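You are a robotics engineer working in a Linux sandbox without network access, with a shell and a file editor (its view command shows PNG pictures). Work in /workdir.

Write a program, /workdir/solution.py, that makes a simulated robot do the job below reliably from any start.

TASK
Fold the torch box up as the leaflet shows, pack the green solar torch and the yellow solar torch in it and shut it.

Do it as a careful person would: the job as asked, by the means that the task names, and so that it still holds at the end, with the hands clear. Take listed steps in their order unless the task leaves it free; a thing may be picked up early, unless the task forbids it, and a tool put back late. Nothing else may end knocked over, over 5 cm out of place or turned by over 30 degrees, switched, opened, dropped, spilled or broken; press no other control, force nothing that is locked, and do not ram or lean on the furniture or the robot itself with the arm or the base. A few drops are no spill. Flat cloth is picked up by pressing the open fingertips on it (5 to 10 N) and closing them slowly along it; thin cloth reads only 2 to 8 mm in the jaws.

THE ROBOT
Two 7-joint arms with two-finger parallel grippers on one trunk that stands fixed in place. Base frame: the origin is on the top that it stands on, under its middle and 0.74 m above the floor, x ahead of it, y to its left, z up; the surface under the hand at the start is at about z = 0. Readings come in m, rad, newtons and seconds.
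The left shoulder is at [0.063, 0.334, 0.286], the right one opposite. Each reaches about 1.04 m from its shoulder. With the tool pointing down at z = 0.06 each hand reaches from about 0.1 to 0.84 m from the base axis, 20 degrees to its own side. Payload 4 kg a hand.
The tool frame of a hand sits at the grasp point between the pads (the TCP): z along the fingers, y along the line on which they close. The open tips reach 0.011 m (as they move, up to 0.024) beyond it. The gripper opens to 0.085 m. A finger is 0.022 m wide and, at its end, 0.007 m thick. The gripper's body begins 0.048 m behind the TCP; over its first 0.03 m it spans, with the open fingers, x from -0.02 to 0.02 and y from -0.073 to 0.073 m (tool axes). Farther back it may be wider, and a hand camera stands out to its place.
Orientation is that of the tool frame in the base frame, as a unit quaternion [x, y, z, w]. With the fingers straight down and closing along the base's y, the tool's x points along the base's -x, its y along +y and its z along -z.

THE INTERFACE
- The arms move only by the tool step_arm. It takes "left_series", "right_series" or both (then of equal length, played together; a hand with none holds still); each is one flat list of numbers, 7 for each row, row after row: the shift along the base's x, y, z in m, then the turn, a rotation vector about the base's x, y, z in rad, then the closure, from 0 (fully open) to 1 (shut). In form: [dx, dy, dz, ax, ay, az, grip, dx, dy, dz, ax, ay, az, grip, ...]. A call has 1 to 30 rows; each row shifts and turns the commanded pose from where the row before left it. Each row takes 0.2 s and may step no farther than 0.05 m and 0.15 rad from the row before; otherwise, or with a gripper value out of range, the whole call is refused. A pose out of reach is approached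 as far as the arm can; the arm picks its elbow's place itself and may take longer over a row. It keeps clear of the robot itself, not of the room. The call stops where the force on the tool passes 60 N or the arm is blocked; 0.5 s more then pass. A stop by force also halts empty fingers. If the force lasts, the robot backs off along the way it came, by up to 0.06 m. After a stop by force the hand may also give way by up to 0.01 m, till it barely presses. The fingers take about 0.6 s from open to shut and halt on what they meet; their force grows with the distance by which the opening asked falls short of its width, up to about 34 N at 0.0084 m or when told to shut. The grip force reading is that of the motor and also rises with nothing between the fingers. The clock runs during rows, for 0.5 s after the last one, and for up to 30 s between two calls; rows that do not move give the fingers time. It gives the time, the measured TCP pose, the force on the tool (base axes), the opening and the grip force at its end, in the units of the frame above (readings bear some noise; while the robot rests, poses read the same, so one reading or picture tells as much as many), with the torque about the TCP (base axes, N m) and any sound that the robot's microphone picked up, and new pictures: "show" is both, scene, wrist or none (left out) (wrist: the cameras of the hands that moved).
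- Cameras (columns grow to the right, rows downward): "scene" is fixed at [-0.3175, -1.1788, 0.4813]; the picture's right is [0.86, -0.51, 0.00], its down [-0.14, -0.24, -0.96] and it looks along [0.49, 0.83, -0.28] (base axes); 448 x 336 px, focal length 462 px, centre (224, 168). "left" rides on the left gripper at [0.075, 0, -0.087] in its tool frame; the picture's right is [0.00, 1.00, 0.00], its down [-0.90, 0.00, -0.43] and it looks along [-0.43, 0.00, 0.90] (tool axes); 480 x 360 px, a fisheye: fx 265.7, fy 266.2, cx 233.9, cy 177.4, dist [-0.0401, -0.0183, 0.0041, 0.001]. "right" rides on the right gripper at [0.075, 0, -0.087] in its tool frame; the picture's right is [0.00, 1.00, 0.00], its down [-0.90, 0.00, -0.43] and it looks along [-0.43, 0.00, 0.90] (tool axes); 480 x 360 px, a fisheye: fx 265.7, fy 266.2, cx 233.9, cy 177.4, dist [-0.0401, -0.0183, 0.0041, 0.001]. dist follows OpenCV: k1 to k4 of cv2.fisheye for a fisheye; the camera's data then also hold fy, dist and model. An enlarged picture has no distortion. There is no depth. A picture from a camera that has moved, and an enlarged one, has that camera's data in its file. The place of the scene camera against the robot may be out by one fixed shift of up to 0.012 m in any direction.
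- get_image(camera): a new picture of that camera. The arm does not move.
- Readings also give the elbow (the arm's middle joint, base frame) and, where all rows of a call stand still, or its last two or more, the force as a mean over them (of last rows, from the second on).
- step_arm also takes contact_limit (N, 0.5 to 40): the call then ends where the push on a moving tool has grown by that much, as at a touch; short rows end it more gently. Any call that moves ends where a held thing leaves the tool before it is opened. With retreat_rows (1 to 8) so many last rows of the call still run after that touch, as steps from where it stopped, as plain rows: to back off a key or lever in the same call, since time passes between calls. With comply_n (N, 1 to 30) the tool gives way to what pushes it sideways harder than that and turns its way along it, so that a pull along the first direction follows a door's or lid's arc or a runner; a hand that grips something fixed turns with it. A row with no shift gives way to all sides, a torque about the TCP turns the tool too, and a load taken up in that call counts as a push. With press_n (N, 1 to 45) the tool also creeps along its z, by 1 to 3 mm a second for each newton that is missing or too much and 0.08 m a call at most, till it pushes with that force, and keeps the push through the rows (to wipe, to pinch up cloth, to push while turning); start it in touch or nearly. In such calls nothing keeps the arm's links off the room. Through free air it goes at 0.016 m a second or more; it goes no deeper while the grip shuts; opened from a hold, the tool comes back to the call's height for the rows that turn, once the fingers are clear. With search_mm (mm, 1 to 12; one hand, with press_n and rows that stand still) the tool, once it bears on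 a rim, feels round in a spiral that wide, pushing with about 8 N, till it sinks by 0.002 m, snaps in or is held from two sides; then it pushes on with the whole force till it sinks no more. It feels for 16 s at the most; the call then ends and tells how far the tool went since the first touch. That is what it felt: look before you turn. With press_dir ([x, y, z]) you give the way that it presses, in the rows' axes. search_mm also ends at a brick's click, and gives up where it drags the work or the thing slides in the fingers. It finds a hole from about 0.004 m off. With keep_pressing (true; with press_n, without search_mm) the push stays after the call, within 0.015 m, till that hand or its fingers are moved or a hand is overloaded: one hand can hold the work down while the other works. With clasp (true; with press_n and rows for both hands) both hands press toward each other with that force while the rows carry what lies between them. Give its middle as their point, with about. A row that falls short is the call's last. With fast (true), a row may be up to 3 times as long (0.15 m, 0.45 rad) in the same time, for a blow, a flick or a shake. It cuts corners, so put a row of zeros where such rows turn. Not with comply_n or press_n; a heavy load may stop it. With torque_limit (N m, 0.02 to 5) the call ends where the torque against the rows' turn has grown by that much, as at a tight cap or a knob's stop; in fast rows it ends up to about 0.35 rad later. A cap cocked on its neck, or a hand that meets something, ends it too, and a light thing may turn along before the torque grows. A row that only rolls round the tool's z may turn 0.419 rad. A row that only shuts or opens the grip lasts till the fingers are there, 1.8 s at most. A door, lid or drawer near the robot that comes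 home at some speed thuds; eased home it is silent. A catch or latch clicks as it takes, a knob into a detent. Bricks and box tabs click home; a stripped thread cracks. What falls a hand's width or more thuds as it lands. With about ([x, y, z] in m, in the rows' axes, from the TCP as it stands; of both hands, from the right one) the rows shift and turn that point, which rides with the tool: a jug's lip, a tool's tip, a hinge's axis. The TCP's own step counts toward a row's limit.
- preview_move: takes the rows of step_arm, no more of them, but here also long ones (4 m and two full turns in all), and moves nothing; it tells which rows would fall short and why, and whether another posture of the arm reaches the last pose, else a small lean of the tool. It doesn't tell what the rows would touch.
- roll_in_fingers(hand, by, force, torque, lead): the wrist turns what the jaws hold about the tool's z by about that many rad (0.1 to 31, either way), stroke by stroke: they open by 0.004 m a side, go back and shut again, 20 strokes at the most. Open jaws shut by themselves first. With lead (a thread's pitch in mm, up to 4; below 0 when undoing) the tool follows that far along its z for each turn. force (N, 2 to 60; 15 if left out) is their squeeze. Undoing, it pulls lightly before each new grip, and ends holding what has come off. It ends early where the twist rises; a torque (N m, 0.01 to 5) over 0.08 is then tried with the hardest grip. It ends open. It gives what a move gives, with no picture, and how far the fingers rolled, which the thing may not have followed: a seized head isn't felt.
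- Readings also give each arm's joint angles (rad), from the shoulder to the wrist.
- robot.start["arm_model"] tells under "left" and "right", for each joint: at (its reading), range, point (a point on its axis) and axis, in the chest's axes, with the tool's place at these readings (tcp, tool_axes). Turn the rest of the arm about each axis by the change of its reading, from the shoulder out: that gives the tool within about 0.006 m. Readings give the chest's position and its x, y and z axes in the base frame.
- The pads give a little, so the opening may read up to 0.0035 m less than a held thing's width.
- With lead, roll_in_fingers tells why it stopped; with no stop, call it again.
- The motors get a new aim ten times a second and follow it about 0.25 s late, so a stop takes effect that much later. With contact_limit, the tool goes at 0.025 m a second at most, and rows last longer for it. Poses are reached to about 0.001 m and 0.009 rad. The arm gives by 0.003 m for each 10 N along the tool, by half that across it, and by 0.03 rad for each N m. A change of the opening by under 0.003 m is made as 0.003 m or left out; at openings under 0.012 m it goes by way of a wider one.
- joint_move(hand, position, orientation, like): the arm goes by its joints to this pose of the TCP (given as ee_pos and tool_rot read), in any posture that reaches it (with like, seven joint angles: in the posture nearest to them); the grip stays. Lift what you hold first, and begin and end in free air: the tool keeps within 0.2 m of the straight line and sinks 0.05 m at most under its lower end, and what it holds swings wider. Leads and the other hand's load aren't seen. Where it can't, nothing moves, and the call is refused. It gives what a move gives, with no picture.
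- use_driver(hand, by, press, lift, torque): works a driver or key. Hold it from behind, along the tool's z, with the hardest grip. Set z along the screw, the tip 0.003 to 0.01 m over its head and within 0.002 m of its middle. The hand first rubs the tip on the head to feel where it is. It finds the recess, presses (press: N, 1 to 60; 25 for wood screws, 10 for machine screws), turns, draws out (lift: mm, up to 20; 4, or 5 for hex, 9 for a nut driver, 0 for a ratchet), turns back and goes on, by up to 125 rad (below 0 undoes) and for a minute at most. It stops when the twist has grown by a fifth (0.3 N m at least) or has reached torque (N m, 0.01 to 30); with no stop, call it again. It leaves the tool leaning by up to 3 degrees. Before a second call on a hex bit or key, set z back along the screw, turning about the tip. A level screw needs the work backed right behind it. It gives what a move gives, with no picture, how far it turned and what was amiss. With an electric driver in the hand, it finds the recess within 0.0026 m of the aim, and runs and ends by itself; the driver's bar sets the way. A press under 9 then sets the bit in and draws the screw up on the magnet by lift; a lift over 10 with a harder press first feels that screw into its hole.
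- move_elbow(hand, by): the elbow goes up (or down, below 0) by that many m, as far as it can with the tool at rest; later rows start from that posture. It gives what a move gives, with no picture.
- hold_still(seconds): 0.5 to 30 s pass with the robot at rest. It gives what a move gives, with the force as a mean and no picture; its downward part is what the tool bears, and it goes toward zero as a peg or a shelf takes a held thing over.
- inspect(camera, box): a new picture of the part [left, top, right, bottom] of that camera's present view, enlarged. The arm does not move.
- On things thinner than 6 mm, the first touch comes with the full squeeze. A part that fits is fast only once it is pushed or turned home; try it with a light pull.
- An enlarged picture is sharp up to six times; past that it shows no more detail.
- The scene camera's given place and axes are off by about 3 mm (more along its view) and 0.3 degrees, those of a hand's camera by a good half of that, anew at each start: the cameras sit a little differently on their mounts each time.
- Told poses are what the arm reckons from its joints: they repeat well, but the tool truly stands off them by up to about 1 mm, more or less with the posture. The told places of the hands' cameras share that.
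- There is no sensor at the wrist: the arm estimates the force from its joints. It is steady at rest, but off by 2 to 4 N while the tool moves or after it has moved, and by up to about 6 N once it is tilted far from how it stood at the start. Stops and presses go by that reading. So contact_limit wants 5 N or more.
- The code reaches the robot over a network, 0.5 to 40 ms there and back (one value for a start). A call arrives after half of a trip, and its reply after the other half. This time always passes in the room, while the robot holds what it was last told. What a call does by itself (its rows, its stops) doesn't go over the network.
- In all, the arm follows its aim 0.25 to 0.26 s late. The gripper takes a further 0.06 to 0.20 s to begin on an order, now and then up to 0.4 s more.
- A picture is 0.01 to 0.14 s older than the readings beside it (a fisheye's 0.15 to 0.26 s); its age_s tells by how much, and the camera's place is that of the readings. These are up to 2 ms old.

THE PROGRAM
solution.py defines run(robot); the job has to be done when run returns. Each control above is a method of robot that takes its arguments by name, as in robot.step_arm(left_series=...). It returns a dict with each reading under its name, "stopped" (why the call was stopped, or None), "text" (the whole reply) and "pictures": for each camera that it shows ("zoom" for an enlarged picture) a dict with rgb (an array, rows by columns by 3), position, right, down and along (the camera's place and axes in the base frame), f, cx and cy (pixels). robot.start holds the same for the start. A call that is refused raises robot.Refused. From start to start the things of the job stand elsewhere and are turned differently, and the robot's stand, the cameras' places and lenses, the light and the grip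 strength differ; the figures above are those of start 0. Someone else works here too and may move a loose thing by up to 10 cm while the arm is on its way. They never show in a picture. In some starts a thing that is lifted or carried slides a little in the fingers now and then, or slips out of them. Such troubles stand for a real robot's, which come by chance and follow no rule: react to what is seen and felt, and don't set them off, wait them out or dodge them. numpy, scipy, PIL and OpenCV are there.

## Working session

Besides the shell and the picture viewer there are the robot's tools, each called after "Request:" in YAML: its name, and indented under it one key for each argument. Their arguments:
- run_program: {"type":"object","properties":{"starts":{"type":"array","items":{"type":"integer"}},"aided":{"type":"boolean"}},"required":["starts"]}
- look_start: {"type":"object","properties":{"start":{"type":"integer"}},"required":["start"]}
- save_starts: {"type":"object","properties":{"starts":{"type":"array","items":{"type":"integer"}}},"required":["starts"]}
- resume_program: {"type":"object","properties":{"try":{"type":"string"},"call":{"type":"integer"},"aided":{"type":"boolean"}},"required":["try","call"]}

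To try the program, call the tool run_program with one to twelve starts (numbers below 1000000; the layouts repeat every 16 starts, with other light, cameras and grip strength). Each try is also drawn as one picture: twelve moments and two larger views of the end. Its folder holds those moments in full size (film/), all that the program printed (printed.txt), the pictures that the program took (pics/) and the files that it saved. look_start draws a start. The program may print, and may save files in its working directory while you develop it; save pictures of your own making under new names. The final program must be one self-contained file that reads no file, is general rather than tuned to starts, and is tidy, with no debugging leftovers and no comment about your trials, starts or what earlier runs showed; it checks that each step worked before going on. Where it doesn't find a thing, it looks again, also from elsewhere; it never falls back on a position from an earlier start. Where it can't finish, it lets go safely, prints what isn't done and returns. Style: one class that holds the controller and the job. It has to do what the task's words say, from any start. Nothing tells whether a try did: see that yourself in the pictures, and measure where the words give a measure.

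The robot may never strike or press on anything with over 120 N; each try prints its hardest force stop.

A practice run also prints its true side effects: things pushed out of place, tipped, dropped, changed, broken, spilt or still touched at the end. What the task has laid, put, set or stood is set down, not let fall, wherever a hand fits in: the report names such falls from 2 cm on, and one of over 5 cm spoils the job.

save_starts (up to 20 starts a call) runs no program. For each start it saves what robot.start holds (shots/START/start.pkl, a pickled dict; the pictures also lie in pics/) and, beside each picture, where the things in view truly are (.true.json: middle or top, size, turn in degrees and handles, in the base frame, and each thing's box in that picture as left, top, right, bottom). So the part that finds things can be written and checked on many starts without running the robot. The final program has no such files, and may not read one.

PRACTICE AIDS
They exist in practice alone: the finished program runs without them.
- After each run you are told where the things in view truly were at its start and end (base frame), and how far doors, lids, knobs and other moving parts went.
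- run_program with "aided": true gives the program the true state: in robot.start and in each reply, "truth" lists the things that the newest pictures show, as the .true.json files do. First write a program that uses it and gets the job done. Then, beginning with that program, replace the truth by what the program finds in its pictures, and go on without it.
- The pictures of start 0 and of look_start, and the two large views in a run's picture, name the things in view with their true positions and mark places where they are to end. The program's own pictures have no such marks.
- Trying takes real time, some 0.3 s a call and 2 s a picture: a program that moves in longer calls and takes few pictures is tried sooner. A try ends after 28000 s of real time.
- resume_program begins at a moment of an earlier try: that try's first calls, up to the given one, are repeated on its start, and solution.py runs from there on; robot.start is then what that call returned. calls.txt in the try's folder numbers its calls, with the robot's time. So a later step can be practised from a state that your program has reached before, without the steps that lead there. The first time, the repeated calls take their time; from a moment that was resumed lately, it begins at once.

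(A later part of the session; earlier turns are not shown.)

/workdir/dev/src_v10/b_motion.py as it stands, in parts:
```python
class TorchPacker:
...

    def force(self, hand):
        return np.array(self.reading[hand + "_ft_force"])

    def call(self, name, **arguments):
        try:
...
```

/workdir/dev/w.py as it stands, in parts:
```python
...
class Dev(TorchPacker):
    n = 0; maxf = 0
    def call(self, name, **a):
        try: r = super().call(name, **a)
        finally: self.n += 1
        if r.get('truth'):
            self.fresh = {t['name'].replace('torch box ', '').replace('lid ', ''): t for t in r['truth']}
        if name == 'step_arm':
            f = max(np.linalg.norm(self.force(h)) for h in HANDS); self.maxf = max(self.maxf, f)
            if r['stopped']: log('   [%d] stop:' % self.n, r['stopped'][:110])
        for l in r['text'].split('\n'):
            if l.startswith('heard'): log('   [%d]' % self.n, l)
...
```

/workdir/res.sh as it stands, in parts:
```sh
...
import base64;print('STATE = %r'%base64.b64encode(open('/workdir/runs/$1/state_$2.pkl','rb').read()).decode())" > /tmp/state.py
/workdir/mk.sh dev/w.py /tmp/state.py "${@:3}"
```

```bash
cd /workdir && sed -n 1,300p src/e_steps.py
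```

```text
    # ------------------------------------------------------------------ handling the card

    def approach(self, hand, key, grip):
        """Bring a hand to hover over a key while the other one is at home."""
        self.go_home(other(hand))
        self.travel(hand, key[0] + HOVER * UP, key[1], grip)
        self.check_box(self.view(hand))

    def pin(self, plan, wanted=0.008):
        """Hold the card down with the shut fingertips of the hand that does not fold; its lag tells how hard."""
        hand = other(plan.hand)
        self.approach(hand, plan.pin, 1.0)
        self.ease(hand, (plan.pin[0] + 0.006 * UP, None))
        lag = -0.005
        for _ in range(4):
            self.shift(hand, (lag - wanted) * UP, step=0.004)
            lag = self.pose(hand)[0][2] - self.aim[hand][0][2]
            if lag > wanted - 0.0014:
                return
        raise Trouble("the card is not pinned")

    def unpin(self, plan):
        self.shift(other(plan.hand), 0.025 * UP, step=0.012)

    def nip(self, hand, key):
        self.ease(hand, key[:2])
        self.take_hold(hand, "card", 0.75, 0.9, 1.0)

    def drag(self, handle, hand, poses):
        """Take a side between the fingers and slide the box through the poses."""
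        first, *keys = self.dragging_stroke(handle, np.vstack([pose_of(self.box), poses]))
        self.approach(hand, (first[0] - HOVER * (first[1][:, 2] + UP), first[1]), 0.55)
        self.nip(hand, first)
        self.outcomes = [posed(pose) for pose in poses[::-1]]
        self.move(hand, [(p + 0.001 * UP, axes) for p, axes, _ in keys] + [keys[-1][:2]], step=0.015, swing=0.05)
        self.box, self.outcomes = {**self.box, **posed(poses[-1])}, [{}]
        self.release(hand, 0.65)
        self.shift(hand, -0.05 * keys[-1][1][:, 2], step=0.02)
        self.see_box()

    def push(self, keys, hand, poses):
        """Slide the flat blank through the poses, with a fingertip that runs on the table."""
        self.approach(hand, keys[0], 1.0)
        self.ease(hand, (keys[0][0] + 0.008 * UP, None))
        self.outcomes = [posed(poses[-1])]
        self.move(hand, keys + shifted(keys[-1:], keys[0][0] - keys[1][0]), step=0.005)
        self.box, self.outcomes = {**self.box, **posed(poses[-1])}, [{}]
        self.shift(hand, 0.04 * UP, step=0.02)
        self.see_box()

    @staticmethod
    def leading(point, inward, camera):
        """The key that puts the leading edge of the shut fingertips at the point."""
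        axes = downward(camera)
        return point - axes @ [np.sign(camera @ inward) * PAD_HALF, 0, TIP], axes, 1.0

    def prying_stroke(self, hinge, outward, length, camera, angle=38, arch=0.0):
        """Push on the edge of a flat panel, carry it a little way up by friction and let it go.

        arch is what the panel shortens by as it bends. None if the finger would catch the table's edge instead."""
        def key(degrees, radius):
            return self.leading(hinge + radius * raised(outward, degrees) - depth * UP, -outward, camera)

        margin = self.support(hinge + length * outward)
        if -0.012 < margin < 0.018:
            return None
        depth = 0.0015 if margin > 0 else 0.003
        return ([key(0, length + 0.008)], [key(part * angle, length - 0.003 - part * arch) for part in np.linspace(0, 1, 9)],
                [key(angle, length + 0.012), key(0.7 * angle, length + 0.012), key(14, length + 0.012)])

    def pry_up(self, hand, approach, lift, release, bite):
        """Play a prying stroke, fitted to where the edge stops the finger and by a bite beyond. Returns the edge's offset."""
        inward = unit(lift[0][0] - approach[-1][0])
        self.travel(hand, approach[0][0] + 0.01 * UP, *approach[0][1:])
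        self.move(hand, approach, step=0.006)
        reached = -np.inf
        for extra in np.arange(-0.003, 0.0085, 0.0016):
            self.move(hand, [(lift[0][0] + extra * inward, None)], step=0.003)
            before, reached = reached, (self.pose(hand)[0] - lift[0][0]) @ inward
            if extra - reached > (0.0028 if reached - before < 0.0008 else 0.006):
                break
        else:
            raise Trouble("the finger does not feel the edge of the card")
        offset = (reached + 0.003) * inward
        self.move(hand, shifted(lift, offset + bite * inward), step=0.008)
        self.wait(3)
        self.move(hand, shifted(release, offset), step=0.015)
        return offset

    def get_under(self, plan, pry, keys, lifted, bite=0.0):
        """Bring the finger under a panel, prying that up unless it is lifted already. Returns the keys, fitted to its edge."""
        if not lifted:
            return shifted(keys, self.pry_up(plan.hand, *pry, bite + 0.0003 * self.attempt))
        self.travel(plan.hand, keys[0][0] + 0.01 * UP, *keys[0][1:])
        return keys

    def folding_stroke(self, hinge, outward, length, angle, camera):
        """Come under the lifted edge, walk the panel upright, then fold it over by its back."""
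        points = [hinge + (length + 0.01) * outward + 0.003 * UP]
        for a in [*np.arange(16, 90, 7.0), *np.arange(90, angle, 10.0), angle]:
            back = hinge + CARD / 2 * raised(outward, a - 90)
            points.append(back + length * raised(outward, a) - 0.001 * outward - (0.015 + back[2]) * UP if a < 90
                          else back + (length - 0.016) * raised(outward, a) + CARD / 2 * UP)
        return [self.leading(point, -outward, camera) for point in points]

    def fold_over(self, panel, hinges, way, length, spots, favourite, angle, outcome):
        """Crease a panel that lies on the table so far that it springs back to where it is wanted.

        hinges are (cost, u, v) on its crease; way is the direction in u and v in which it lies."""
        def strokes():
            outward, found = way[0] * self.across + way[1] * self.along, []
            for (cost, u, v), facing in itertools.product(hinges, (1, -1)):
                pry = self.prying_stroke(self.at(u, v), outward, length, facing * outward)
                fold = self.folding_stroke(self.at(u, v), outward, length, angle, facing * outward)
                found += [(cost, sum(pry, []) + fold, (pry, fold, outward))] if pry else []
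            return found

        plan = self.prepare(strokes, lambda: self.pins(spots), [{panel: a} for a in np.linspace(0, angle, 13)], favourite)
        hand, (pry, fold, outward) = plan.hand, plan.stroke
        self.pin(plan)
        self.outcomes = [outcome] + [{panel: a} for a in (1, 20, 35, 50, 65, 78, 104)]
        fold = self.get_under(plan, pry, fold, self.angle(panel) > 11 + 4 * self.attempt)
        self.move(hand, fold, step=0.01)
        self.wait(7)
        back = fold[:-int(angle / 20) - 2:-1]
        self.move(hand, back + [(back[-1][0] + 0.015 * outward, None)], step=0.015)
        self.shift(hand, 0.04 * UP)
        self.unpin(plan)
        self.see_box(0.04 + 0.75 * hinges[0][2])

    # ------------------------------------------------------------------ the leaflet's steps

    def raise_side(self, side):
        name = SIDES[side]
        hinges = [(0.02 * abs(v), side * SIDE_U, v) for v in (0, -0.035, 0.035, -0.068, 0.068)]
        spots = [(0.02 * abs(v) + 0.02 * abs(u), -side * u, v) for u in (0.0, 0.025, 0.05, -0.015) for v in (0, -0.06, 0.06)]
        self.fold_over(f"{name} side", hinges, (side, 0), WALL, spots, TRAY_STATION, 163 if self.angle(f"{name} side") > 70 else 160,
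                       {f"{name} side": 92, f"{name} front ear": -30, f"{name} back ear": -30})

    def fold_ear(self, side, end):
        """Take an ear between the fingers and turn it about its crease into the box, while the other hand pins that.

        A splayed ear is first pushed in line with its side: nipped askew, it dips and catches on the end wall."""
        def strokes():
            hinge = self.side_point(side, end * EAR_V, 0.046 + TIP)
            ways = [np.cos(a) * end * self.along - np.sin(a) * side * self.across for a in np.radians(angles)]
            options = [[(hinge + 0.042 * way, downward(facing * way), grip) for way, grip in zip(ways, [0.55, 0.75] + [1.0] * 19)]
                       for facing in (1, -1)]
            return [(0.0, keys, keys) for keys in options]

        ear = f"{SIDES[side]} {ENDS[end]} ear"
        angles = np.r_[self.angle(ear), np.linspace(max(self.angle(ear), -5), 153, 20)]
        spots = [(0.0, u, v) for u in (0, -0.06, 0.06) for v in (-0.2, -0.12, 0.12, 0.2, 0.28)]
        plan = self.prepare(strokes, lambda: self.pins(spots), [{ear: a} for a in range(0, 150, 30)], TRAY_STATION)
        hand, keys = plan.hand, plan.stroke
        self.pin(plan, 0.004)
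        self.travel(hand, keys[0][0] + HOVER * UP, *keys[0][1:])
        self.ease(hand, keys[0])
        self.move(hand, keys[1:2], swing=0.1)
        self.take_hold(hand, "card", 0.9, 1.0)
        try:
            self.move(hand, keys[2:], torque_limit=0.7)
        finally:
            reached = angles[np.argmin([np.linalg.norm(key[0] - self.pose(hand)[0]) for key in keys])]
            self.outcomes = [{ear: a} for a in (SET * reached, -30, -10)]
        self.wait(7)
        self.move(hand, [key for a, key in zip(angles, keys) if a > 85][::-1])
        self.release(hand, 0.75)
        self.shift(hand, 0.04 * UP, step=0.02)
        self.unpin(plan)
        self.see_box()

    def front_point(self, u, root, roll, reach):
        """A point on the outer face of the inner wall, for given angles of the front wall and of the roll."""
        def way(degrees):
            return raised(-self.along, degrees)

        return (self.at(u, -END_V, CARD / 2) + WALL * way(root) + 0.005 * way(root + roll / 2)
                + reach * way(root + roll) + CARD / 2 * way(root + roll - 90))

    def front_stroke(self, u, first, second, sway):
        """Lift the far edge of the inner wall, push the front wall upright, then roll the wall over."""
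        def swayed(axes, part=1.0):
            return turn(np.cross(UP, self.far * self.across), sway * part) @ axes

        def nose(point, lean=0.0, under=0.0):
            axes = swayed(downward(first * self.along, lean, -self.along), (lean / 30) ** 2)
            return point - axes @ [first * PAD_HALF, 0, TIP - under], axes, 1.0

        def fork(point, lean, opening, offset):
            axes = swayed(downward(second * self.across, lean, -self.along))
            ahead = np.sign(axes[:, 1] @ self.along) * axes[:, 1]
            return point - offset * ahead - tip_reach(opening) * axes[:, 2], axes, 1 - opening / OPENING

        pry = self.prying_stroke(self.at(u, -END_V), -self.along, FRONT, first * self.along, 52, 0.003)
        lift = [nose(self.at(u, -END_V - FRONT - 0.01, 0.005))]
        lift += [nose(self.front_point(u, root, roll, 0.063), lean, under) for root, roll, lean, under in
                 ((12, 2, 5, 0.023), (17, 6, 18, 0.022), (22, 10, 30, 0.023), (28, 14, 30, 0.026), (35, 16, 30, 0.028))]
        lift += [nose(self.front_point(u, root, 18, 0.037), 30) for root in (45, 55, 65, 75, 85, 90)]
        roll = [fork(self.front_point(u, 90, roll, 0.037), 30, opening, opening / 2 + PAD_THICK)
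                for roll, opening in ((30, 0), (35, 0.02), (45, 0.045), (58, 0.045), (70, 0.045))]
        roll += [fork(self.at(u, -END_V - CARD / 2, z), lean, opening, -opening / 2) for z, lean, opening in
                 ((0.054, 30, 0.045), (0.052, 15, 0.045), (0.046, 0, 0.045), (0.032, 0, 0.04),
                  (0.024, 0, 0.032), (0.02, 0, 0.026), (0.021, 0, 0.02), (0.023, 0, 0.012))]
        if self.angle("inner wall") > 40:
            return [], [], [fork(self.at(u, -END_V - out, z), 30, 0.07, -0.035) for out, z in ((0.06, 0.04), (0.002, 0.05))] + roll[5:]
        return pry, lift, roll

    def lock_tabs(self, hand):
        """Close the fingers lightly on the double wall, easing it up, then push it down till its tabs click."""
        for inward, opening in ((0.0025, 0.003), (0.0, 0.003), (0.0, 0.0), (0.0, 0.0)):
            if self.width(hand) > 0.009:
                self.move(hand, [(self.aim[hand][0] + 0.002 * UP - inward * self.along, None, 1 - opening / OPENING)], rest=2)
        for opening in (0.003,) * 6 + (0.0015,) * 2:
            if not self.clicks and self.width(hand) < 0.009:
                self.move(hand, [(self.aim[hand][0] - 0.003 * UP, None, 1 - opening / OPENING)], step=0.002, rest=1)
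        self.set_grip(hand, 0.7)

    def roll_front_wall(self):
        def strokes():
            found = []
            for u, first, second, sway in itertools.product((0, 0.02, -0.02), (1, -1), (1, -1), (0, 12)):
                pry, lift, roll = self.front_stroke(u, first, second, sway)
                if pry is not None:
                    found.append((0.05 * abs(u) + 0.0004 * sway, sum(pry, []) + lift + roll, (pry, lift, roll)))
            return found

        def state(root, roll):
            return {"front wall": root, "wall top": roll / 2, "inner wall": roll / 2}

        spots = [(0.02 * v, u, v) for u in (0, -0.03, 0.03) for v in (0.02, 0.04, 0.055)]
        states = [state(a, 0) for a in range(15, 90, 15)] + [state(90, a) for a in range(30, 181, 15)]
        plan = self.prepare(strokes, lambda: self.pins(spots), states, TRAY_STATION)
        hand, (pry, lift, roll) = plan.hand, plan.stroke
        self.pin(plan)
        self.outcomes = [state(90, 180)] + [state(*pair) for pair in itertools.product((1, 15, 30, 45, 55), (0, 30, 60, 90, 110))]
        self.clicks = 0
        keys = self.get_under(plan, pry, lift + roll, self.angle("front wall") > 12, 0.0004)
        if lift:
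            self.move(hand, keys[:len(lift)], step=0.008, swing=0.07)
            self.wait(3)
        self.move(hand, keys[len(lift):], step=0.012, swing=0.1, rest=1)
        self.lock_tabs(hand)
        self.shift(hand, 0.075 * UP, step=0.02)
        self.unpin(plan)
        self.see_box()

    def tip_tray(self, farthest, last):
        """Take the empty tray by a side, tip it about its back crease to one angle to the table, and let it go at another."""
        def strokes():
            frames, found = [card_frames({**self.box, "floor": a})["floor"] for a in angles], []
            for side, facing, extra in itertools.product(SIDES, (1, -1), (0, 12, -12, -22)):
                lean = angles.mean() + extra
                point, tool = [side * SIDE_U, 0.001 * (lean - 33), 0.057], downward(np.array([0, facing, 0]), lean, [0, -1])
                keys = [(origin + axes @ point + 0.00003 * a * UP, axes @ tool, 1.0) for a, (axes, origin) in zip(angles, frames)]
                found += [(0.0001 * abs(extra), keys, keys)] if facing > 0 or lean < 26 else []
            return found

        angles, bend = np.linspace(self.angle("floor"), farthest, 13), sum(map(self.angle, ROCKERS))
        plan = self.prepare(strokes, None, [{"floor": a, "back wall": max(bend - a, 0)} for a in angles[::2]], LID_STATION)
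        hand, keys = plan.hand, plan.stroke
        self.approach(hand, keys[0], 0.55)
        self.nip(hand, keys[0])
        self.outcomes = [{"floor": last, "back wall": 0} if last > 8 else {"floor": 0, "back wall": bend + 4}]
        self.ease(hand, *keys)
        if last != farthest:
            self.wait(7)
            self.ease(hand, *[key for a, key in zip(angles, keys) if a >= last][::-1])
        self.release(hand, 0.65)
        self.shift(hand, HOVER * UP, step=0.02)
        self.see_box(0.1)

    def raise_back_wall(self):
        """Stand the tray up on its back wall: the table keeps that and the lid flat, so no other crease takes the bend."""
        self.tip_tray(93, 30)

    def rest_on(self, panel):
        """Rock the empty box about its back crease till the floor, or the back wall with the lid, lies on the table."""
        if self.angle(panel) > 8:
            angle = 3 if panel == "floor" else self.angle(panel) - 3
            self.tip_tray(angle, angle)
        if self.angle(panel) > 8:
            raise Trouble(f"the box does not rest on its {panel}")

    def fold_flap(self):
        self.rest_on("back wall")
        hinges = [(0.02 * abs(u), u, FLAP_V) for u in (0, -0.035, 0.035, -0.07, 0.07)]
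        spots = [(0.0, u, v) for u in (0, -0.04, 0.04, -0.08, 0.08) for v in (0.17, 0.19)]
        self.fold_over("flap", hinges, (0, 1), FLAP, spots, LID_STATION, 100, {"flap": 57})

    def fold_wing(self, side):
        self.rest_on("back wall")
        wing = f"{SIDES[side]} wing"
        hinges = [(0.0, side * WING_U, v) for v in (0.228, 0.245, 0.262)]
        spots = [(0.0, -side * u, v) for u in (0, 0.03, 0.06) for v in (0.17, 0.21, 0.25)]
        self.fold_over(wing, hinges, (side, 0), WING, spots, LID_STATION, 160 if self.angle(wing) > 70 else 157, {wing: 92})

    def lid_point(self, u, angles, reach):
        """A point on the outer face of the last panel, for angles of the back wall, the lid and the flap."""
        lengths = (WALL, LID)[:len(angles) - 1] + (reach,)
```

```bash
cd /workdir && sed -n 300,570p src/e_steps.py
```

```text
        lengths = (WALL, LID)[:len(angles) - 1] + (reach,)
        return (self.at(u, END_V, CARD / 2) + CARD / 2 * raised(self.along, sum(angles) - 90)
                + sum(length * raised(self.along, a) for length, a in zip(lengths, np.cumsum(angles))))

    def lid_strokes(self, slopes):
        """The ways (cost, u, facing, keys) to come under the end of the lid and stand the back wall up with it.

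        A lid that has been bent before is pushed at its crease instead, so that its wings still clear the ears."""
        def key(angles, reach, lean, under=0.0):
            axes = turn(np.cross(UP, self.far * self.across), sway * lean / 30) @ downward(facing * self.along, lean, self.along)
            return self.lid_point(u, angles, reach) - axes @ [-facing * PAD_HALF, 0, TIP - under], axes, 1.0

        low = [angles for angles in ((2, 9), (8, 12), (13, 14), (19, 14), (26, 14), (33, 14))
               if sum(angles) > self.slope() - 12 or angles[0] > 15]
        for u, facing, sway, slope in itertools.product(self.far * np.array([0, 0.04, -0.04, 0.07]), (1, -1), (0, 15), slopes):
            if self.angle("lid") > 20:
                keys = [key((back, self.angle("lid")), 0.012, min(130 - 1.3 * back, 30))
                        for back in np.linspace(self.angle("back wall") - 14, 90, 8)]
                keys = shifted(keys[:1], 0.02 * self.along) + keys + [key((90, 36), 0.04, 8)]
            else:
                keys = [key(low[0], LID + 0.045, slope, 0.014)]
                keys += [key(angles, LID, slope, min(0.013 + 0.0005 * angles[0], 0.022)) for angles in low]
                keys += [key((back, 14), LID, 30, 0.022) for back in (40, 46)]
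                keys += [key(angles, reach, lean) for angles, reach, lean in
                         (((54, 14), 0.135, 30), ((62, 14), 0.13, 30), ((66, 15), 0.1, 30), ((70, 16), 0.07, 30),
                          ((80, 18), 0.07, 27), ((90, 20), 0.07, 18), ((90, 32), 0.07, 8))]
            yield 0.05 * abs(u) + 0.0003 * sway - 0.0002 * (slope - 30), u, facing, keys

    def shutting_stroke(self, u, first, second):
        """Bend the lid over; then, with one finger on it, tuck the flap in with the other and press the lid home."""
        def fork(angles, reach, offset, opening=0.08):
            return (self.lid_point(u, angles, reach) + offset * self.along + tip_reach(opening) * UP,
                    downward(second * self.across), 1 - opening / OPENING)

        over = [self.leading(self.lid_point(u, (90, lid), reach), -self.along, first * self.along)
                for lid, reach in ((42, 0.075), (52, 0.09), (60, 0.11))] + [fork((90, 62), 0.13, PAD_THICK, 0)]
        tuck = [fork(angles, reach, 0.04) for angles, reach in
                (((90, 61), 0.133), ((90, 62), LID), ((89, 62, 66), 0.018), ((89, 62, 66), 0.04), ((88, 63, 76), 0.039),
                 ((87, 64, 86), 0.038), ((86, 66, 96), 0.036), ((84, 70, 107), 0.035), ((84, 76, 105), 0.028), ((85, 80, 97), 0.021))]
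        return over, tuck + [fork((87, lid), reach, -0.04) for lid, reach in ((81, 0.09), (86, 0.115), (90, 0.139), (93.5, 0.139))]

    def prepare_shutting(self):
        def strokes():
            found = []
            for (cost, u, first, upright), second in itertools.product(self.lid_strokes([30, 18]), (1, -1)):
                over, tuck = self.shutting_stroke(u, first, second)
                found.append((cost, upright + over + tuck, (upright + over, tuck)))
            return found

        states = [{"back wall": a, "lid": 14} for a in (50, 70)] + [{"back wall": 90, "lid": a} for a in (20, 45, 70)]
        return self.prepare(strokes, self.backstops, states, LID_STATION, joins=0.5)

    def shut_lid(self):
        """One hand brings the lid over and tucks the flap in; the other keeps the box from sliding away from it."""
        plan = self.prepare_shutting()
        hand, (over, tuck) = plan.hand, plan.stroke
        self.approach(hand, over[0], 1.0)
        self.ease(hand, over[0])
        self.outcomes = [{"back wall": back, "lid": lid, "flap": flap} for back, lid, flap in
                         ((88, 92, 88), (88, 80, 80), (85, 65, 60), (60, 55, 60), (45, 45, 60), (39, 33, 60), (35, 8, 57))]
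        self.move(hand, over, step=0.012, swing=0.1)
        self.box.update({"back wall": 90, "lid": 62})
        self.travel(other(hand), plan.pin[0] + 0.015 * self.along, *plan.pin[1:])
        self.move(other(hand), [plan.pin], step=0.005)
        if self.move(hand, tuck, step=0.008, contact_limit=16):
            raise Trouble("the flap does not go in")
        self.wait(7)
        self.shift(hand, 0.03 * UP, step=0.005)
        self.shift(other(hand), 0.02 * self.along + 0.01 * UP, step=0.01)
        self.wait(5)
        self.see_box()

    # ------------------------------------------------------------------ the torches

    @staticmethod
    def grasp(torch, facing, lean, roll):
        """The pose that holds a torch by its body, with the wrist leaning along it and rolled round it."""
        axes, origin = torch_frame(torch)
        ahead = np.array([1.0, 0.0, 0.0])
        return origin + axes @ TORCH_GRIP + 0.0003 * abs(roll) * UP, axes @ turn(ahead, roll) @ downward(facing * ahead, lean, ahead)

    def plan_carry(self, torch, places, leans, rolls=(0,)):
        """The best way to take a torch by its body to one of the places (cost, torch)."""
        around = self.things()
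        around = cKDTree(around[(around[:, 2] > 0.012) & (cKDTree(torch_points(torch)).query(around)[0] > 1e-6)])
        strokes = []
        for way in itertools.product((1, -1), leans, rolls):
            start = *self.grasp(torch, *way), 0.25
            ends = [(*self.grasp(goal, *way), 0.4) for _, goal in places]
            filled = self.shape(HANDS[0], [start, *ends], chained=False)[0][:, ARM_BALLS:]
            camera_clear = clearance(filled[:, :3], around) > 0.004
            if (camera_clear[0] and clearance(filled[0], around) > -0.008
                    and any(self.shape(hand, [start])[1][0] > SCANT for hand in HANDS)):
                strokes += [(cost + 0.0003 * abs(way[1]) + 0.001 * abs(way[2]), [start, end], (way, goal))
                            for (cost, goal), end, clear in zip(places, ends, camera_clear[1:]) if clear]
        return self.share(sorted(strokes, key=lambda stroke: stroke[0]), chained=False)

    def carry(self, torch, plan, floor):
        hand, (way, goal) = plan.hand, plan.stroke
        position, axes = self.grasp(torch, *way)
        self.go_home(other(hand))
        self.travel(hand, position + HOVER * UP, axes, 0.15)
        views = [self.view(hand)]
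        seen = fit_torch(views, torch)
        share, pixels = agreement(views, "torch", torch_faces(seen))
        if share < 0.85 or pixels < 1500 or np.linalg.norm(place(seen) - place(torch)) > 0.025:
            raise Trouble("the torch is not where it was")
        torch.update(seen)
        position, axes = self.grasp(torch, *way)
        self.ease(hand, (position + 0.05 * UP, axes, 0.25), (position, None))
        load = (torch_points(torch)[::3] - position) @ axes
        self.take_hold(hand, (position, axes, load), 0.35, 0.5, 1.0)
        if not 0.028 < self.width(hand) < 0.05:
            raise Trouble("the torch is not between the fingers")
        torch["held"] = True
        self.shift(hand, 0.02 * UP, step=0.01)
        position, axes = self.grasp(goal, *way)
        self.travel(hand, position + LIFT * UP, axes, load=load)
        view = self.view(hand)
        self.check_box(view)
        slid = slide_in_fingers(view, goal)
        self.shift(hand, -slid, step=0.02)
        self.set_down(hand, position - slid + floor * UP)
        torch.update(goal, tilt=0.0, held=False)

    def set_down(self, hand, position):
        if self.width(hand) < 0.025:
            raise Trouble("the torch has slipped out")
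        self.move(hand, [(position, None)], contact_limit=8)
        if self.pose(hand)[0][2] > position[2] + 0.02:
            raise Trouble("the torch does not go down")
        self.release(hand, 0.38)
        self.shift(hand, HOVER * UP, step=0.02)

    def park(self, torch, keep_clear=np.zeros((0, 4)), suits=bool):
        """Lay a torch aside in a place that suits, clear of the given balls and, if it can be, of where the box is yet to go."""
        rolled = {"front wall": 90, "wall top": 90, "inner wall": 90}
        stations = [{}, self.station(TRAY_STATION), {**self.station(LID_STATION), **rolled}]
        cards = [covering(card_faces({**self.box, **station}), 3) for station in stations[::2 if self.angle("inner wall") == 90 else 1]]
        corridor = cKDTree(np.vstack([a + part * (b - a) for a, b in zip(cards, cards[1:]) for part in np.linspace(0, 1, 5)]))
        grid = np.array(list(itertools.product(np.arange(-0.2, 0.6, 0.02), np.arange(-0.8, 0.81, 0.02), range(0, 180, 45))))
        half = 0.06 * np.array([heading(yaw) for yaw in grid[:, 2]])
        middles = grid * [1, 1, 0] + 0.025 * UP
        bodies = balls(middles - half, middles + half, 0.03, 4)
        second = [torch_points(t) for t in self.torches if t is not torch]
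        free = ((self.support(bodies).min(1) > 0.04) & (gap(bodies, self.fixtures()) > 0.02)
                & (clearance(bodies, cKDTree(np.vstack([*second, self.leaflet.data * [1, 1, 0]]))) > 0.04)
                & (clearance(bodies, cKDTree(np.vstack([cards[0], keep_clear[keep_clear[:, 3] == 0, :3]]))) > 0.025)
                & (gap(bodies, np.vstack([keep_clear[keep_clear[:, 3] > 0], self.post])) > 0.02))
        reach = np.min([np.linalg.norm(middles - shoulder * [1, 1, 0], axis=1) for shoulder in self.shoulder.values()], axis=0)
        costs = (0.3 * np.maximum(0.08 - clearance(bodies, corridor), 0) + 0.2 * np.maximum(0.08 - self.support(bodies).min(1), 0)
                 + 0.3 * np.maximum(0.28 - reach, 0) + 0.1 * np.maximum(0.15 - grid[:, 0], 0)
                 + 0.015 * np.linalg.norm(middles - place(torch), axis=1))
        places = ((costs[i], posed(grid[i] + [0, 0, flip])) for i in np.flatnonzero(free)[np.argsort(costs[free])][::2]
                  for flip in (0, 180) if suits(posed(grid[i] + [0, 0, flip])))
        while batch := list(itertools.islice(places, 240)):
            if plan := self.plan_carry(torch, batch, (0, 15, -15, 30, -30), (0, 12, -12)):
                self.carry(torch, plan, 0.0)
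                return self.see_box()
        raise Trouble("there is no place to lay a torch aside")

    def pack(self):
        """Lay the next torch in the box, across it; the second one goes head to tail with the first."""
        def plan_from(lying):
            places = [(0.0, posed(self.at(0, v) + [0, 0, self.box["yaw"] + spin])) for spin in turns]
            return self.plan_carry(lying, places, (0, 15, -15))

        if not self.packed:
            self.rest_on("floor")
            self.prepare_shutting()
        torch, v, turns = self.torches[0], -0.019, (0, 180)
        for first_v, first_turn in self.packed:
            v, turns = 0.044 if first_v < 0.012 else -0.019, [180 * (abs(first_turn) < 90)]
        plan = plan_from(torch)
        if plan:
            self.carry(torch, plan, CARD)
            views = self.see_box()
            torch.update(fit_torch(views, torch))
            if agreement(views, "torch", torch_faces(torch))[0] < 0.75:
                raise Trouble("the torch does not lie where it was set down")
        if self.stowed(torch):
            self.count_packed(torch)
        elif not plan:
            self.park(torch, suits=plan_from)

    # ------------------------------------------------------------------ the job

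    def let_go(self):
        """Put back what is carried, open the fingers that hold something and take both hands away."""
        for hand in sorted(HANDS, key=lambda h: -self.pose(h)[0][2]):
            self.aim[hand] = self.pose(hand)
            with contextlib.suppress(Trouble):
                if isinstance(self.holding[hand], tuple) and self.width(hand) > 0.025:
                    position, axes, load = self.holding[hand]
                    self.travel(hand, position + LIFT * UP, axes, load=load)
                    self.set_down(hand, position)
            with contextlib.suppress(Trouble):
                if self.holding[hand] or self.width(hand) > 0.002:
                    self.holding[hand] = None
                    self.release(hand, max(1 - (self.width(hand) + 0.016) / OPENING, 0))
                if self.pose(hand)[0][2] < 0.15:
                    self.shift(hand, 0.04 * UP, step=0.01)
        for torch in self.torches:
            torch["held"] = False
        for hand in HANDS:
            try:
                self.go_home(hand)
            except Trouble:
                self.unwind(hand)

    def insist(self, what, finished, step):
        """Do a step till it is seen to be finished; after trouble, let go and look at everything anew."""
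        self.wary, troubled = True, False
        for self.attempt in range(ATTEMPTS):
            try:
                if troubled:
                    self.let_go()
                    if self.torches or self.packed:
                        self.see_box()
                    if self.torches:
                        self.see_torches()
                    troubled = False
                if not finished():
                    step()
                if finished():
                    return
                troubled = self.attempt > 1
            except Trouble as trouble:
                print(f"While trying to {what}: {trouble}.")
                troubled = True
        raise Trouble(f"the robot could not {what}")

    def steps(self):
        """The job in its order: what a step is for, how to tell that it is finished, and the step."""
        def stands(panel, least):
            return lambda: self.angle(panel) >= least

        yield "find the blank and the torches", lambda: self.torches, self.survey
        sides = self.far, -self.far
        for side in sides:
            yield f"raise the {SIDES[side]} side", stands(f"{SIDES[side]} side", 87), functools.partial(self.raise_side, side)
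        for end, side in itertools.product((1, -1), sides):
            ear = f"{SIDES[side]} {ENDS[end]} ear"
            yield f"fold the {ear} in", stands(ear, 80), functools.partial(self.fold_ear, side, end)
        yield "roll the front wall into its slots", lambda: self.angle("inner wall") == 90 and self.clicks, self.roll_front_wall
        yield "raise the back wall", lambda: self.slope() + self.angle("floor") > 24, self.raise_back_wall
        yield "crease the flap", stands("flap", 48), self.fold_flap
        for side in sides:
            yield f"crease the {SIDES[side]} wing", stands(f"{SIDES[side]} wing", 86), functools.partial(self.fold_wing, side)
        yield "pack the first torch", lambda: len(self.packed) > 0, self.pack
        yield "pack the second torch", lambda: len(self.packed) > 1, self.pack
        yield "shut the lid", lambda: self.slope() > 172, self.shut_lid

    def work(self):
        try:
            for hand in sorted(HANDS, key=lambda h: -self.pose(h)[0][1] * self.shoulder[h][1]):
                self.unwind(hand)
            for step in self.steps():
                self.insist(*step)
            print("The box is folded, packed and shut.")
        except Trouble as trouble:
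            print(f"Not done: {trouble}, and the steps after that are left.")
        with contextlib.suppress(Trouble):
            self.let_go()


def run(robot):
    TorchPacker(robot).work()
```

```bash
cd /workdir && python3 - <<'E'
import re
p='src/b_motion.py'; s=open(p).read()
old='''    def force(self, hand):
        return np.array(self.reading[hand + "_ft_force"])

'''
assert old in s
open(p,'w').write(s.replace(old,''))
p='dev/w.py'; s=open(p).read()
s=s.replace("    n = 0; maxf = 0\n","    n = 0; maxf = 0\n    def force(self, hand): return np.array(self.reading[hand + '_ft_force'])\n",1)
open(p,'w').write(s)
E
./mk.sh dev/w.py; grep -n "self.force" src/*.py; cat lg.sh
```

```text
#!/bin/bash
# lg.sh PREFIX: condensed logs (steps that needed retries, troubles, stops, the end)
for d in /workdir/runs/$1*; do echo "== $(basename $d)"; python3 - $d/log.txt <<'PY'
import sys,re
L=open(sys.argv[1]).read().split('\n'); buf=[]; short=[]
for l in L:
    m=re.match(r'(\d+)-(\d+) (.*): (\S*) ?tries (\d+) t=(\d+)',l)
    if l.startswith('#') and 'survey' in l: print(l[:200]); continue
    if not m: buf.append(l); continue
    F=max([int(x) for b in buf for x in re.findall(r' F(\d+)',b)]+[0])
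    err=max([max(abs(float(x)) for x in e) for b in buf for e in re.findall(r'err\((\S+?),(\S+?),(\S+?)\)',b)]+[0])
    odd=int(m[5])>1 or F>32 or err>4 or any('!!' in b or 'thud' in b or 'passed' in b or 'see2' in b or 'see3' in b for b in buf) or 'shut' in m[3]
    if odd:
        if short: print('  ok:',' '.join(short)); short=[]
        for b in buf: print(b[:170])
        print(l)
    else: short.append('%s:%s/F%d'%(m[1],m[4],F))
    buf=[]
if short: print('  ok:',' '.join(short))
for b in buf:
    if b: print(b[:170])
PY
done
```

Request:
run_program:
  starts: [288,291,296,299,302,309]

```text
start 288: the program ran to its end; ended at 1425 s after 658 calls; force stops 0; side effects: none; picture: runs/128_start288/film.png
truly, at the start (base frame, m): torch box middle [0.174, -0.157, 0.001], turned 10.0 degrees; green solar torch middle [0.265, 0.233, 0.024], turned -113.0 degrees; torch box inside top [0.174, -0.156, 0.002], turned 10.0 degrees; yellow solar torch middle [0.262, -0.457, 0.024], turned -72.0 degrees; box leaflet middle [0.492, -0.079, 0.133], turned -86.0 degrees; torch box right side middle [0.309, -0.132, 0.001], turned to -0.0 degrees (shut 90.0, open 0.0); torch box right back ear middle [0.288, -0.025, 0.001], turned to 0.0 degrees (shut 90.0, open 0.0); torch box right front ear middle [0.328, -0.24, 0.001], turned to -0.0 degrees (shut 90.0, open 0.0); torch box right lid wing middle [0.256, 0.093, 0.001], turned to 0.0 degrees (shut 90.0, open 0.0); torch box inner wall middle [0.208, -0.34, 0.001], turned to -0.0 degrees (shut 90.0, open 0.0); torch box back wall middle [0.153, -0.044, 0.001], turned to -0.0 degrees (shut 90.0, open 0.0); torch box front wall middle [0.195, -0.27, 0.001], turned to -0.0 degrees (shut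 90.0, open 0.0)
truly, at the end (base frame, m): mirror cone middle [0.313, 0.6, 0.009], turned -90.0 degrees; lantern globe middle [0.313, 0.72, 0.03], turned -90.0 degrees; lantern foot middle [0.263, 0.86, 0.02], turned -90.0 degrees; torch box wall top middle [0.25, -0.233, 0.067], turned to 86.4 degrees (shut 90.0, open 0.0); torch box front wall middle [0.25, -0.235, 0.034], turned to 89.6 degrees (shut 90.0, open 0.0); torch box inner wall middle [0.25, -0.23, 0.035], turned to 92.9 degrees (shut 90.0, open 0.0)
truly, parts that move: torch box right side turns from 90 (shut) to 0 (open) degrees: -0 at the start, -0 to 155.6 on the way, 90.1 at the end; torch box right back ear turns from 90 (shut) to 0 (open) degrees: 0 at the start, -50 to 152.9 on the way, 89.5 at the end; torch box right front ear turns from 90 (shut) to 0 (open) degrees: -0 at the start, -50.1 to 153.6 on the way, 89.6 at the end; torch box right lid wing turns from 90 (shut) to 0 (open) degrees: 0 at the start, 0 to 156.1 on the way, 92.2 at the end; torch box inner wall turns from 90 (shut) to 0 (open) degrees: -0 at the start, -0.3 to 107.1 on the way, 92.9 at the end; torch box back wall turns from 90 (shut) to 0 (open) degrees: -0 at the start, -1.4 to 90.4 on the way, 88.2 at the end; torch box front wall turns from 90 (shut) to 0 (open) degrees: -0 at the start, -0 to 90.4 on the way, 89.6 at the end; torch box wall top turns from 90 (shut) to 0 (open) degrees: -0 at the start, -0.1 to 100.5 on the way, 86.4 at the end
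The box is folded, packed and shut.

start 291: the program ran to its end; ended at 1459 s after 653 calls; force stops 0; side effects: none; picture: runs/128_start291/film.png
truly, at the start (base frame, m): torch box middle [0.167, -0.128, 0.001], turned 4.0 degrees; green solar torch middle [0.233, 0.312, 0.024], turned -80.0 degrees; torch box inside top [0.167, -0.127, 0.002], turned 4.0 degrees; yellow solar torch middle [0.245, -0.356, 0.024], turned -75.0 degrees; box leaflet middle [0.493, -0.158, 0.133], turned -97.0 degrees; torch box right side middle [0.304, -0.117, 0.001], turned to -0.0 degrees (shut 90.0, open 0.0); torch box right back ear middle [0.295, -0.009, 0.001], turned to 0.0 degrees (shut 90.0, open 0.0); torch box right front ear middle [0.312, -0.226, 0.001], turned to -0.0 degrees (shut 90.0, open 0.0); torch box right lid wing middle [0.275, 0.112, 0.001], turned to 0.0 degrees (shut 90.0, open 0.0)
truly, at the end (base frame, m): torch box middle [0.245, -0.15, 0.001], turned 0.0 degrees; green solar torch middle [0.244, -0.17, 0.026], turned -91.0 degrees; torch box inside top [0.245, -0.149, 0.002], turned 0.0 degrees; yellow solar torch middle [0.246, -0.107, 0.026], turned 89.0 degrees; mirror cone middle [0.313, 0.7, 0.009], turned -90.0 degrees; solar lid middle [0.183, 0.7, 0.005], turned -90.0 degrees; lantern globe middle [0.313, 0.82, 0.03], turned -90.0 degrees; lantern foot middle [0.263, 0.96, 0.02], turned -90.0 degrees; torch box wall top middle [0.245, -0.23, 0.067], turned to 87.0 degrees (shut 90.0, open 0.0); torch box front wall middle [0.245, -0.232, 0.034], turned to 89.6 degrees (shut 90.0, open 0.0); torch box inner wall middle [0.245, -0.227, 0.035], turned to 92.4 degrees (shut 90.0, open 0.0); torch box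 lid flap middle [0.245, -0.224, 0.035], turned to 87.2 degrees (shut 90.0, open 0.0)
truly, parts that move: torch box right side turns from 90 (shut) to 0 (open) degrees: -0 at the start, -0 to 158.5 on the way, 89.9 at the end; torch box right back ear turns from 90 (shut) to 0 (open) degrees: 0 at the start, -60.9 to 152.2 on the way, 89.5 at the end; torch box right front ear turns from 90 (shut) to 0 (open) degrees: -0 at the start, -61 to 153.7 on the way, 89.6 at the end; torch box right lid wing turns from 90 (shut) to 0 (open) degrees: 0 at the start, 0 to 156.2 on the way, 91.7 at the end; torch box back wall turns from 90 (shut) to 0 (open) degrees: -0 at the start, -0.7 to 90.4 on the way, 88.2 at the end; torch box inner wall turns from 90 (shut) to 0 (open) degrees: -0 at the start, -0.3 to 105.5 on the way, 92.4 at the end; torch box wall top turns from 90 (shut) to 0 (open) degrees: -0 at the start, -0.1 to 102.2 on the way, 87 at the end; torch box lid flap turns from 90 (shut) to 0 (open) degrees: -0 at the start, -0 to 98.6 on the way, 87.2 at the end
The box is folded, packed and shut.

start 296: the program ran to its end; ended at 1240 s after 600 calls; force stops 0; side effects: none; picture: runs/128_start296/film.png
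truly, at the start (base frame, m): torch box middle [0.0, 0.175, 0.001], turned 172.0 degrees; green solar torch middle [0.046, -0.219, 0.024], turned 100.0 degrees; torch box inside top [0.0, 0.174, 0.002], turned 172.0 degrees; yellow solar torch middle [0.043, 0.488, 0.024], turned 50.0 degrees; torch box left back ear middle [0.12, 0.048, 0.001], turned to 0.0 degrees (shut 90.0, open 0.0); torch box left side middle [0.135, 0.156, 0.001], turned to 0.0 degrees (shut 90.0, open 0.0); torch box left lid wing middle [0.092, -0.071, 0.001], turned to 0.0 degrees (shut 90.0, open 0.0); torch box left front ear middle [0.15, 0.264, 0.001], turned to -0.0 degrees (shut 90.0, open 0.0)
truly, at the end (base frame, m): torch box middle [0.166, -0.002, 0.001], turned 72.0 degrees; green solar torch middle [0.162, 0.582, 0.024], turned 180.0 degrees; torch box inside top [0.165, -0.002, 0.002], turned 72.0 degrees; yellow solar torch middle [0.043, 0.488, 0.024], turned 50.0 degrees; solar lid middle [-0.033, -0.65, 0.005], turned 90.0 degrees
truly, parts that move: torch box left back ear turns from 90 (shut) to 0 (open) degrees: 0 at the start, -59.6 to 152.3 on the way, 85.9 at the end; torch box left side turns from 90 (shut) to 0 (open) degrees: 0 at the start, 0 to 158.1 on the way, 90 at the end; torch box left lid wing turns from 90 (shut) to 0 (open) degrees: 0 at the start, 0 to 0.1 on the way, 0.1 at the end; torch box left front ear turns from 90 (shut) to 0 (open) degrees: -0 at the start, -59.7 to -0 on the way, -31.3 at the end; torch box inner wall turns from 90 (shut) to 0 (open) degrees: -0 at the start, -0 to -0 on the way, -0 at the end; torch box wall top turns from 90 (shut) to 0 (open) degrees: -0 at the start, -0 to -0 on the way, -0 at the end; torch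 box front wall turns from 90 (shut) to 0 (open) degrees: -0 at the start, -0.3 to -0 on the way, -0.3 at the end; torch box back wall turns from 90 (shut) to 0 (open) degrees: -0 at the start, -0.5 to 0.7 on the way, -0.1 at the end
While trying to raise the left side: there is no place to lay a torch aside.
While trying to fold the right back ear in: there is no clear way for the left hand.
While trying to fold the right back ear in: there is no clear way for the left hand.
While trying to fold the right back ear in: there is no clear way for the left hand.
While trying to fold the right back ear in: there is no clear way for the left hand.
While trying to fold the right back ear in: there is no clear way for the left hand.
While trying to fold the right back ear in: there is no clear way for the left hand.
While trying to fold the right back ear in: there is no clear way for the left hand.
While trying to fold the right back ear in: there is no clear way for the left hand.
Not done: the robot could not fold the right back ear in, and the steps after that are left.

start 299: the program ran to its end; ended at 1425 s after 649 calls; force stops 0; side effects: none; picture: runs/128_start299/film.png
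truly, at the start (base frame, m): torch box middle [0.215, -0.152, 0.001], turned 159.0 degrees; green solar torch middle [0.229, -0.552, 0.024], turned 100.0 degrees; torch box inside top [0.215, -0.153, 0.002], turned 159.0 degrees; yellow solar torch middle [0.178, 0.194, 0.024], turned 112.0 degrees; solar lid middle [0.167, -0.95, 0.005], turned 90.0 degrees; torch box left front ear middle [0.382, -0.1, 0.001], turned to -0.0 degrees (shut 90.0, open 0.0); mirror cone middle [0.037, -0.95, 0.009], turned 90.0 degrees; torch box left side middle [0.343, -0.202, 0.001], turned to 0.0 degrees (shut 90.0, open 0.0); torch box inner wall middle [0.283, 0.021, 0.001], turned to -0.0 degrees (shut 90.0, open 0.0); torch box wall top middle [0.27, -0.012, 0.001], turned to -0.0 degrees (shut 90.0, open 0.0); lantern globe middle [0.037, -1.07, 0.03], turned 90.0 degrees; torch box front wall middle [0.257, -0.044, 0.001], turned to -0.0 degrees (shut 90.0, open 0.0); torch box lid flap middle [0.094, -0.463, 0.001], turned to -0.0 degrees (shut 90.0, open 0.0); torch box left back ear middle [0.303, -0.303, 0.001], turned to 0.0 degrees (shut 90.0, open 0.0); torch box left lid wing middle [0.248, -0.413, 0.001], turned to 0.0 degrees (shut 90.0, open 0.0)
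truly, at the end (base frame, m): solar lid middle [0.167, -0.95, 0.005], turned 90.0 degrees; torch box wall top middle [0.245, 0.226, 0.067], turned to 86.8 degrees (shut 90.0, open 0.0); torch box inner wall middle [0.245, 0.224, 0.035], turned to 92.6 degrees (shut 90.0, open 0.0)
truly, parts that move: torch box left front ear turns from 90 (shut) to 0 (open) degrees: -0 at the start, -61.4 to 152.7 on the way, 89.6 at the end; torch box left side turns from 90 (shut) to 0 (open) degrees: 0 at the start, 0 to 158.6 on the way, 90.3 at the end; torch box inner wall turns from 90 (shut) to 0 (open) degrees: -0 at the start, -1.6 to 107.7 on the way, 92.6 at the end; torch box wall top turns from 90 (shut) to 0 (open) degrees: -0 at the start, -0.1 to 100.5 on the way, 86.8 at the end; torch box front wall turns from 90 (shut) to 0 (open) degrees: -0 at the start, -1.2 to 90.4 on the way, 89.6 at the end; torch box lid flap turns from 90 (shut) to 0 (open) degrees: -0 at the start, -0 to 97.6 on the way, 87.7 at the end; torch box left back ear turns from 90 (shut) to 0 (open) degrees: 0 at the start, -61.3 to 152.2 on the way, 89.6 at the end; torch box left lid wing turns from 90 (shut) to 0 (open) degrees: 0 at the start, 0 to 157.8 on the way, 92.7 at the end
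The box is folded, packed and shut.

start 302: the program ran to its end; ended at 1576 s after 711 calls; force stops 0; side effects: none; picture: runs/128_start302/film.png
truly, at the start (base frame, m): torch box middle [0.096, -0.156, 0.001], turned 0.0 degrees; green solar torch middle [0.235, 0.359, 0.024], turned -76.0 degrees; torch box inside top [0.096, -0.155, 0.002], turned 0.0 degrees; yellow solar torch middle [0.267, -0.432, 0.024], turned -123.0 degrees; box leaflet middle [0.475, -0.033, 0.133], turned -98.0 degrees; torch box right back ear middle [0.233, -0.048, 0.001], turned to 0.0 degrees (shut 90.0, open 0.0); torch box right side middle [0.233, -0.157, 0.001], turned to -0.0 degrees (shut 90.0, open 0.0); torch box right lid wing middle [0.223, 0.074, 0.001], turned to 0.0 degrees (shut 90.0, open 0.0)
truly, at the end (base frame, m): torch box middle [0.229, -0.149, 0.001], turned -1.0 degrees; green solar torch middle [0.228, -0.169, 0.026], turned -93.0 degrees; torch box inside top [0.229, -0.148, 0.002], turned -1.0 degrees; yellow solar torch middle [0.23, -0.108, 0.026], turned 89.0 degrees; solar lid middle [0.183, 0.7, 0.005], turned -90.0 degrees; lantern globe middle [0.313, 0.82, 0.03], turned -90.0 degrees; lantern foot middle [0.263, 0.96, 0.02], turned -90.0 degrees; torch box wall top middle [0.227, -0.229, 0.067], turned to 87.3 degrees (shut 90.0, open 0.0); torch box front wall middle [0.227, -0.231, 0.034], turned to 89.6 degrees (shut 90.0, open 0.0); torch box inner wall middle [0.227, -0.226, 0.035], turned to 92.0 degrees (shut 90.0, open 0.0); torch box lid flap middle [0.227, -0.223, 0.038], turned to 88.0 degrees (shut 90.0, open 0.0)
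truly, parts that move: torch box right back ear turns from 90 (shut) to 0 (open) degrees: 0 at the start, -57.5 to 152.8 on the way, 89.5 at the end; torch box right side turns from 90 (shut) to 0 (open) degrees: -0 at the start, -0 to 157.6 on the way, 89.9 at the end; torch box right lid wing turns from 90 (shut) to 0 (open) degrees: 0 at the start, 0 to 157.5 on the way, 92.8 at the end; torch box right front ear turns from 90 (shut) to 0 (open) degrees: -0 at the start, -57.6 to 153.6 on the way, 89.6 at the end; torch box inner wall turns from 90 (shut) to 0 (open) degrees: -0 at the start, -0.6 to 106.9 on the way, 92 at the end; torch box wall top turns from 90 (shut) to 0 (open) degrees: -0 at the start, -0.2 to 101 on the way, 87.3 at the end; torch box lid flap turns from 90 (shut) to 0 (open) degrees: -0 at the start, -0 to 97.3 on the way, 88 at the end; torch box lid turns from 90 (shut) to 0 (open) degrees: 0 at the start, -1.5 to 92 on the way, 92 at the end
The box is folded, packed and shut.

start 309: the program ran to its end; ended at 1557 s after 734 calls; force stops 0; side effects: none; picture: runs/128_start309/film.png
truly, at the start (base frame, m): torch box middle [0.208, -0.145, 0.001], turned 168.0 degrees; green solar torch middle [0.121, -0.576, 0.024], turned 119.0 degrees; torch box inside top [0.208, -0.147, 0.002], turned 168.0 degrees; yellow solar torch middle [0.183, 0.189, 0.024], turned 119.0 degrees; torch box left front ear middle [0.364, -0.068, 0.001], turned to -0.0 degrees (shut 90.0, open 0.0); torch box wall top middle [0.24, 0.002, 0.001], turned to -0.0 degrees (shut 90.0, open 0.0); torch box front wall middle [0.233, -0.033, 0.001], turned to -0.0 degrees (shut 90.0, open 0.0); torch box inner wall middle [0.248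, 0.036, 0.001], turned to -0.0 degrees (shut 90.0, open 0.0); torch box left side middle [0.341, -0.175, 0.001], turned to -0.0 degrees (shut 90.0, open 0.0); solar lid middle [0.117, -0.9, 0.005], turned 90.0 degrees; mirror cone middle [-0.013, -0.9, 0.009], turned 90.0 degrees; lantern globe middle [-0.013, -1.02, 0.03], turned 90.0 degrees; torch box left back ear middle [0.318, -0.281, 0.001], turned to 0.0 degrees (shut 90.0, open 0.0); torch box right front ear middle [0.098, -0.01, 0.001], turned to -0.0 degrees (shut 90.0, open 0.0); torch box back wall middle [0.183, -0.258, 0.001], turned to -0.0 degrees (shut 90.0, open 0.0); torch box right side middle [0.074, -0.116, 0.001], turned to -0.0 degrees (shut 90.0, open 0.0)
truly, at the end (base frame, m): solar lid middle [0.117, -0.9, 0.005], turned 90.0 degrees; torch box wall top middle [0.243, 0.229, 0.067], turned to 87.1 degrees (shut 90.0, open 0.0); torch box front wall middle [0.243, 0.231, 0.034], turned to 89.6 degrees (shut 90.0, open 0.0); torch box inner wall middle [0.243, 0.226, 0.035], turned to 92.3 degrees (shut 90.0, open 0.0); torch box lid flap middle [0.243, 0.223, 0.037], turned to 87.8 degrees (shut 90.0, open 0.0)
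truly, parts that move: torch box left front ear turns from 90 (shut) to 0 (open) degrees: -0 at the start, -60.5 to 152.9 on the way, 89.6 at the end; torch box wall top turns from 90 (shut) to 0 (open) degrees: -0 at the start, -0.1 to 100.6 on the way, 87.1 at the end; torch box front wall turns from 90 (shut) to 0 (open) degrees: -0 at the start, -0.2 to 90.4 on the way, 89.6 at the end; torch box inner wall turns from 90 (shut) to 0 (open) degrees: -0 at the start, -1.6 to 105.8 on the way, 92.3 at the end; torch box left side turns from 90 (shut) to 0 (open) degrees: -0 at the start, -0 to 158.3 on the way, 90.3 at the end; torch box left back ear turns from 90 (shut) to 0 (open) degrees: 0 at the start, -60.4 to 152.1 on the way, 89.5 at the end; torch box right front ear turns from 90 (shut) to 0 (open) degrees: -0 at the start, -58 to 152.6 on the way, 89.6 at the end; torch box back wall turns from 90 (shut) to 0 (open) degrees: -0 at the start, -0.6 to 90.4 on the way, 88.2 at the end
The box is folded, packed and shut.
```

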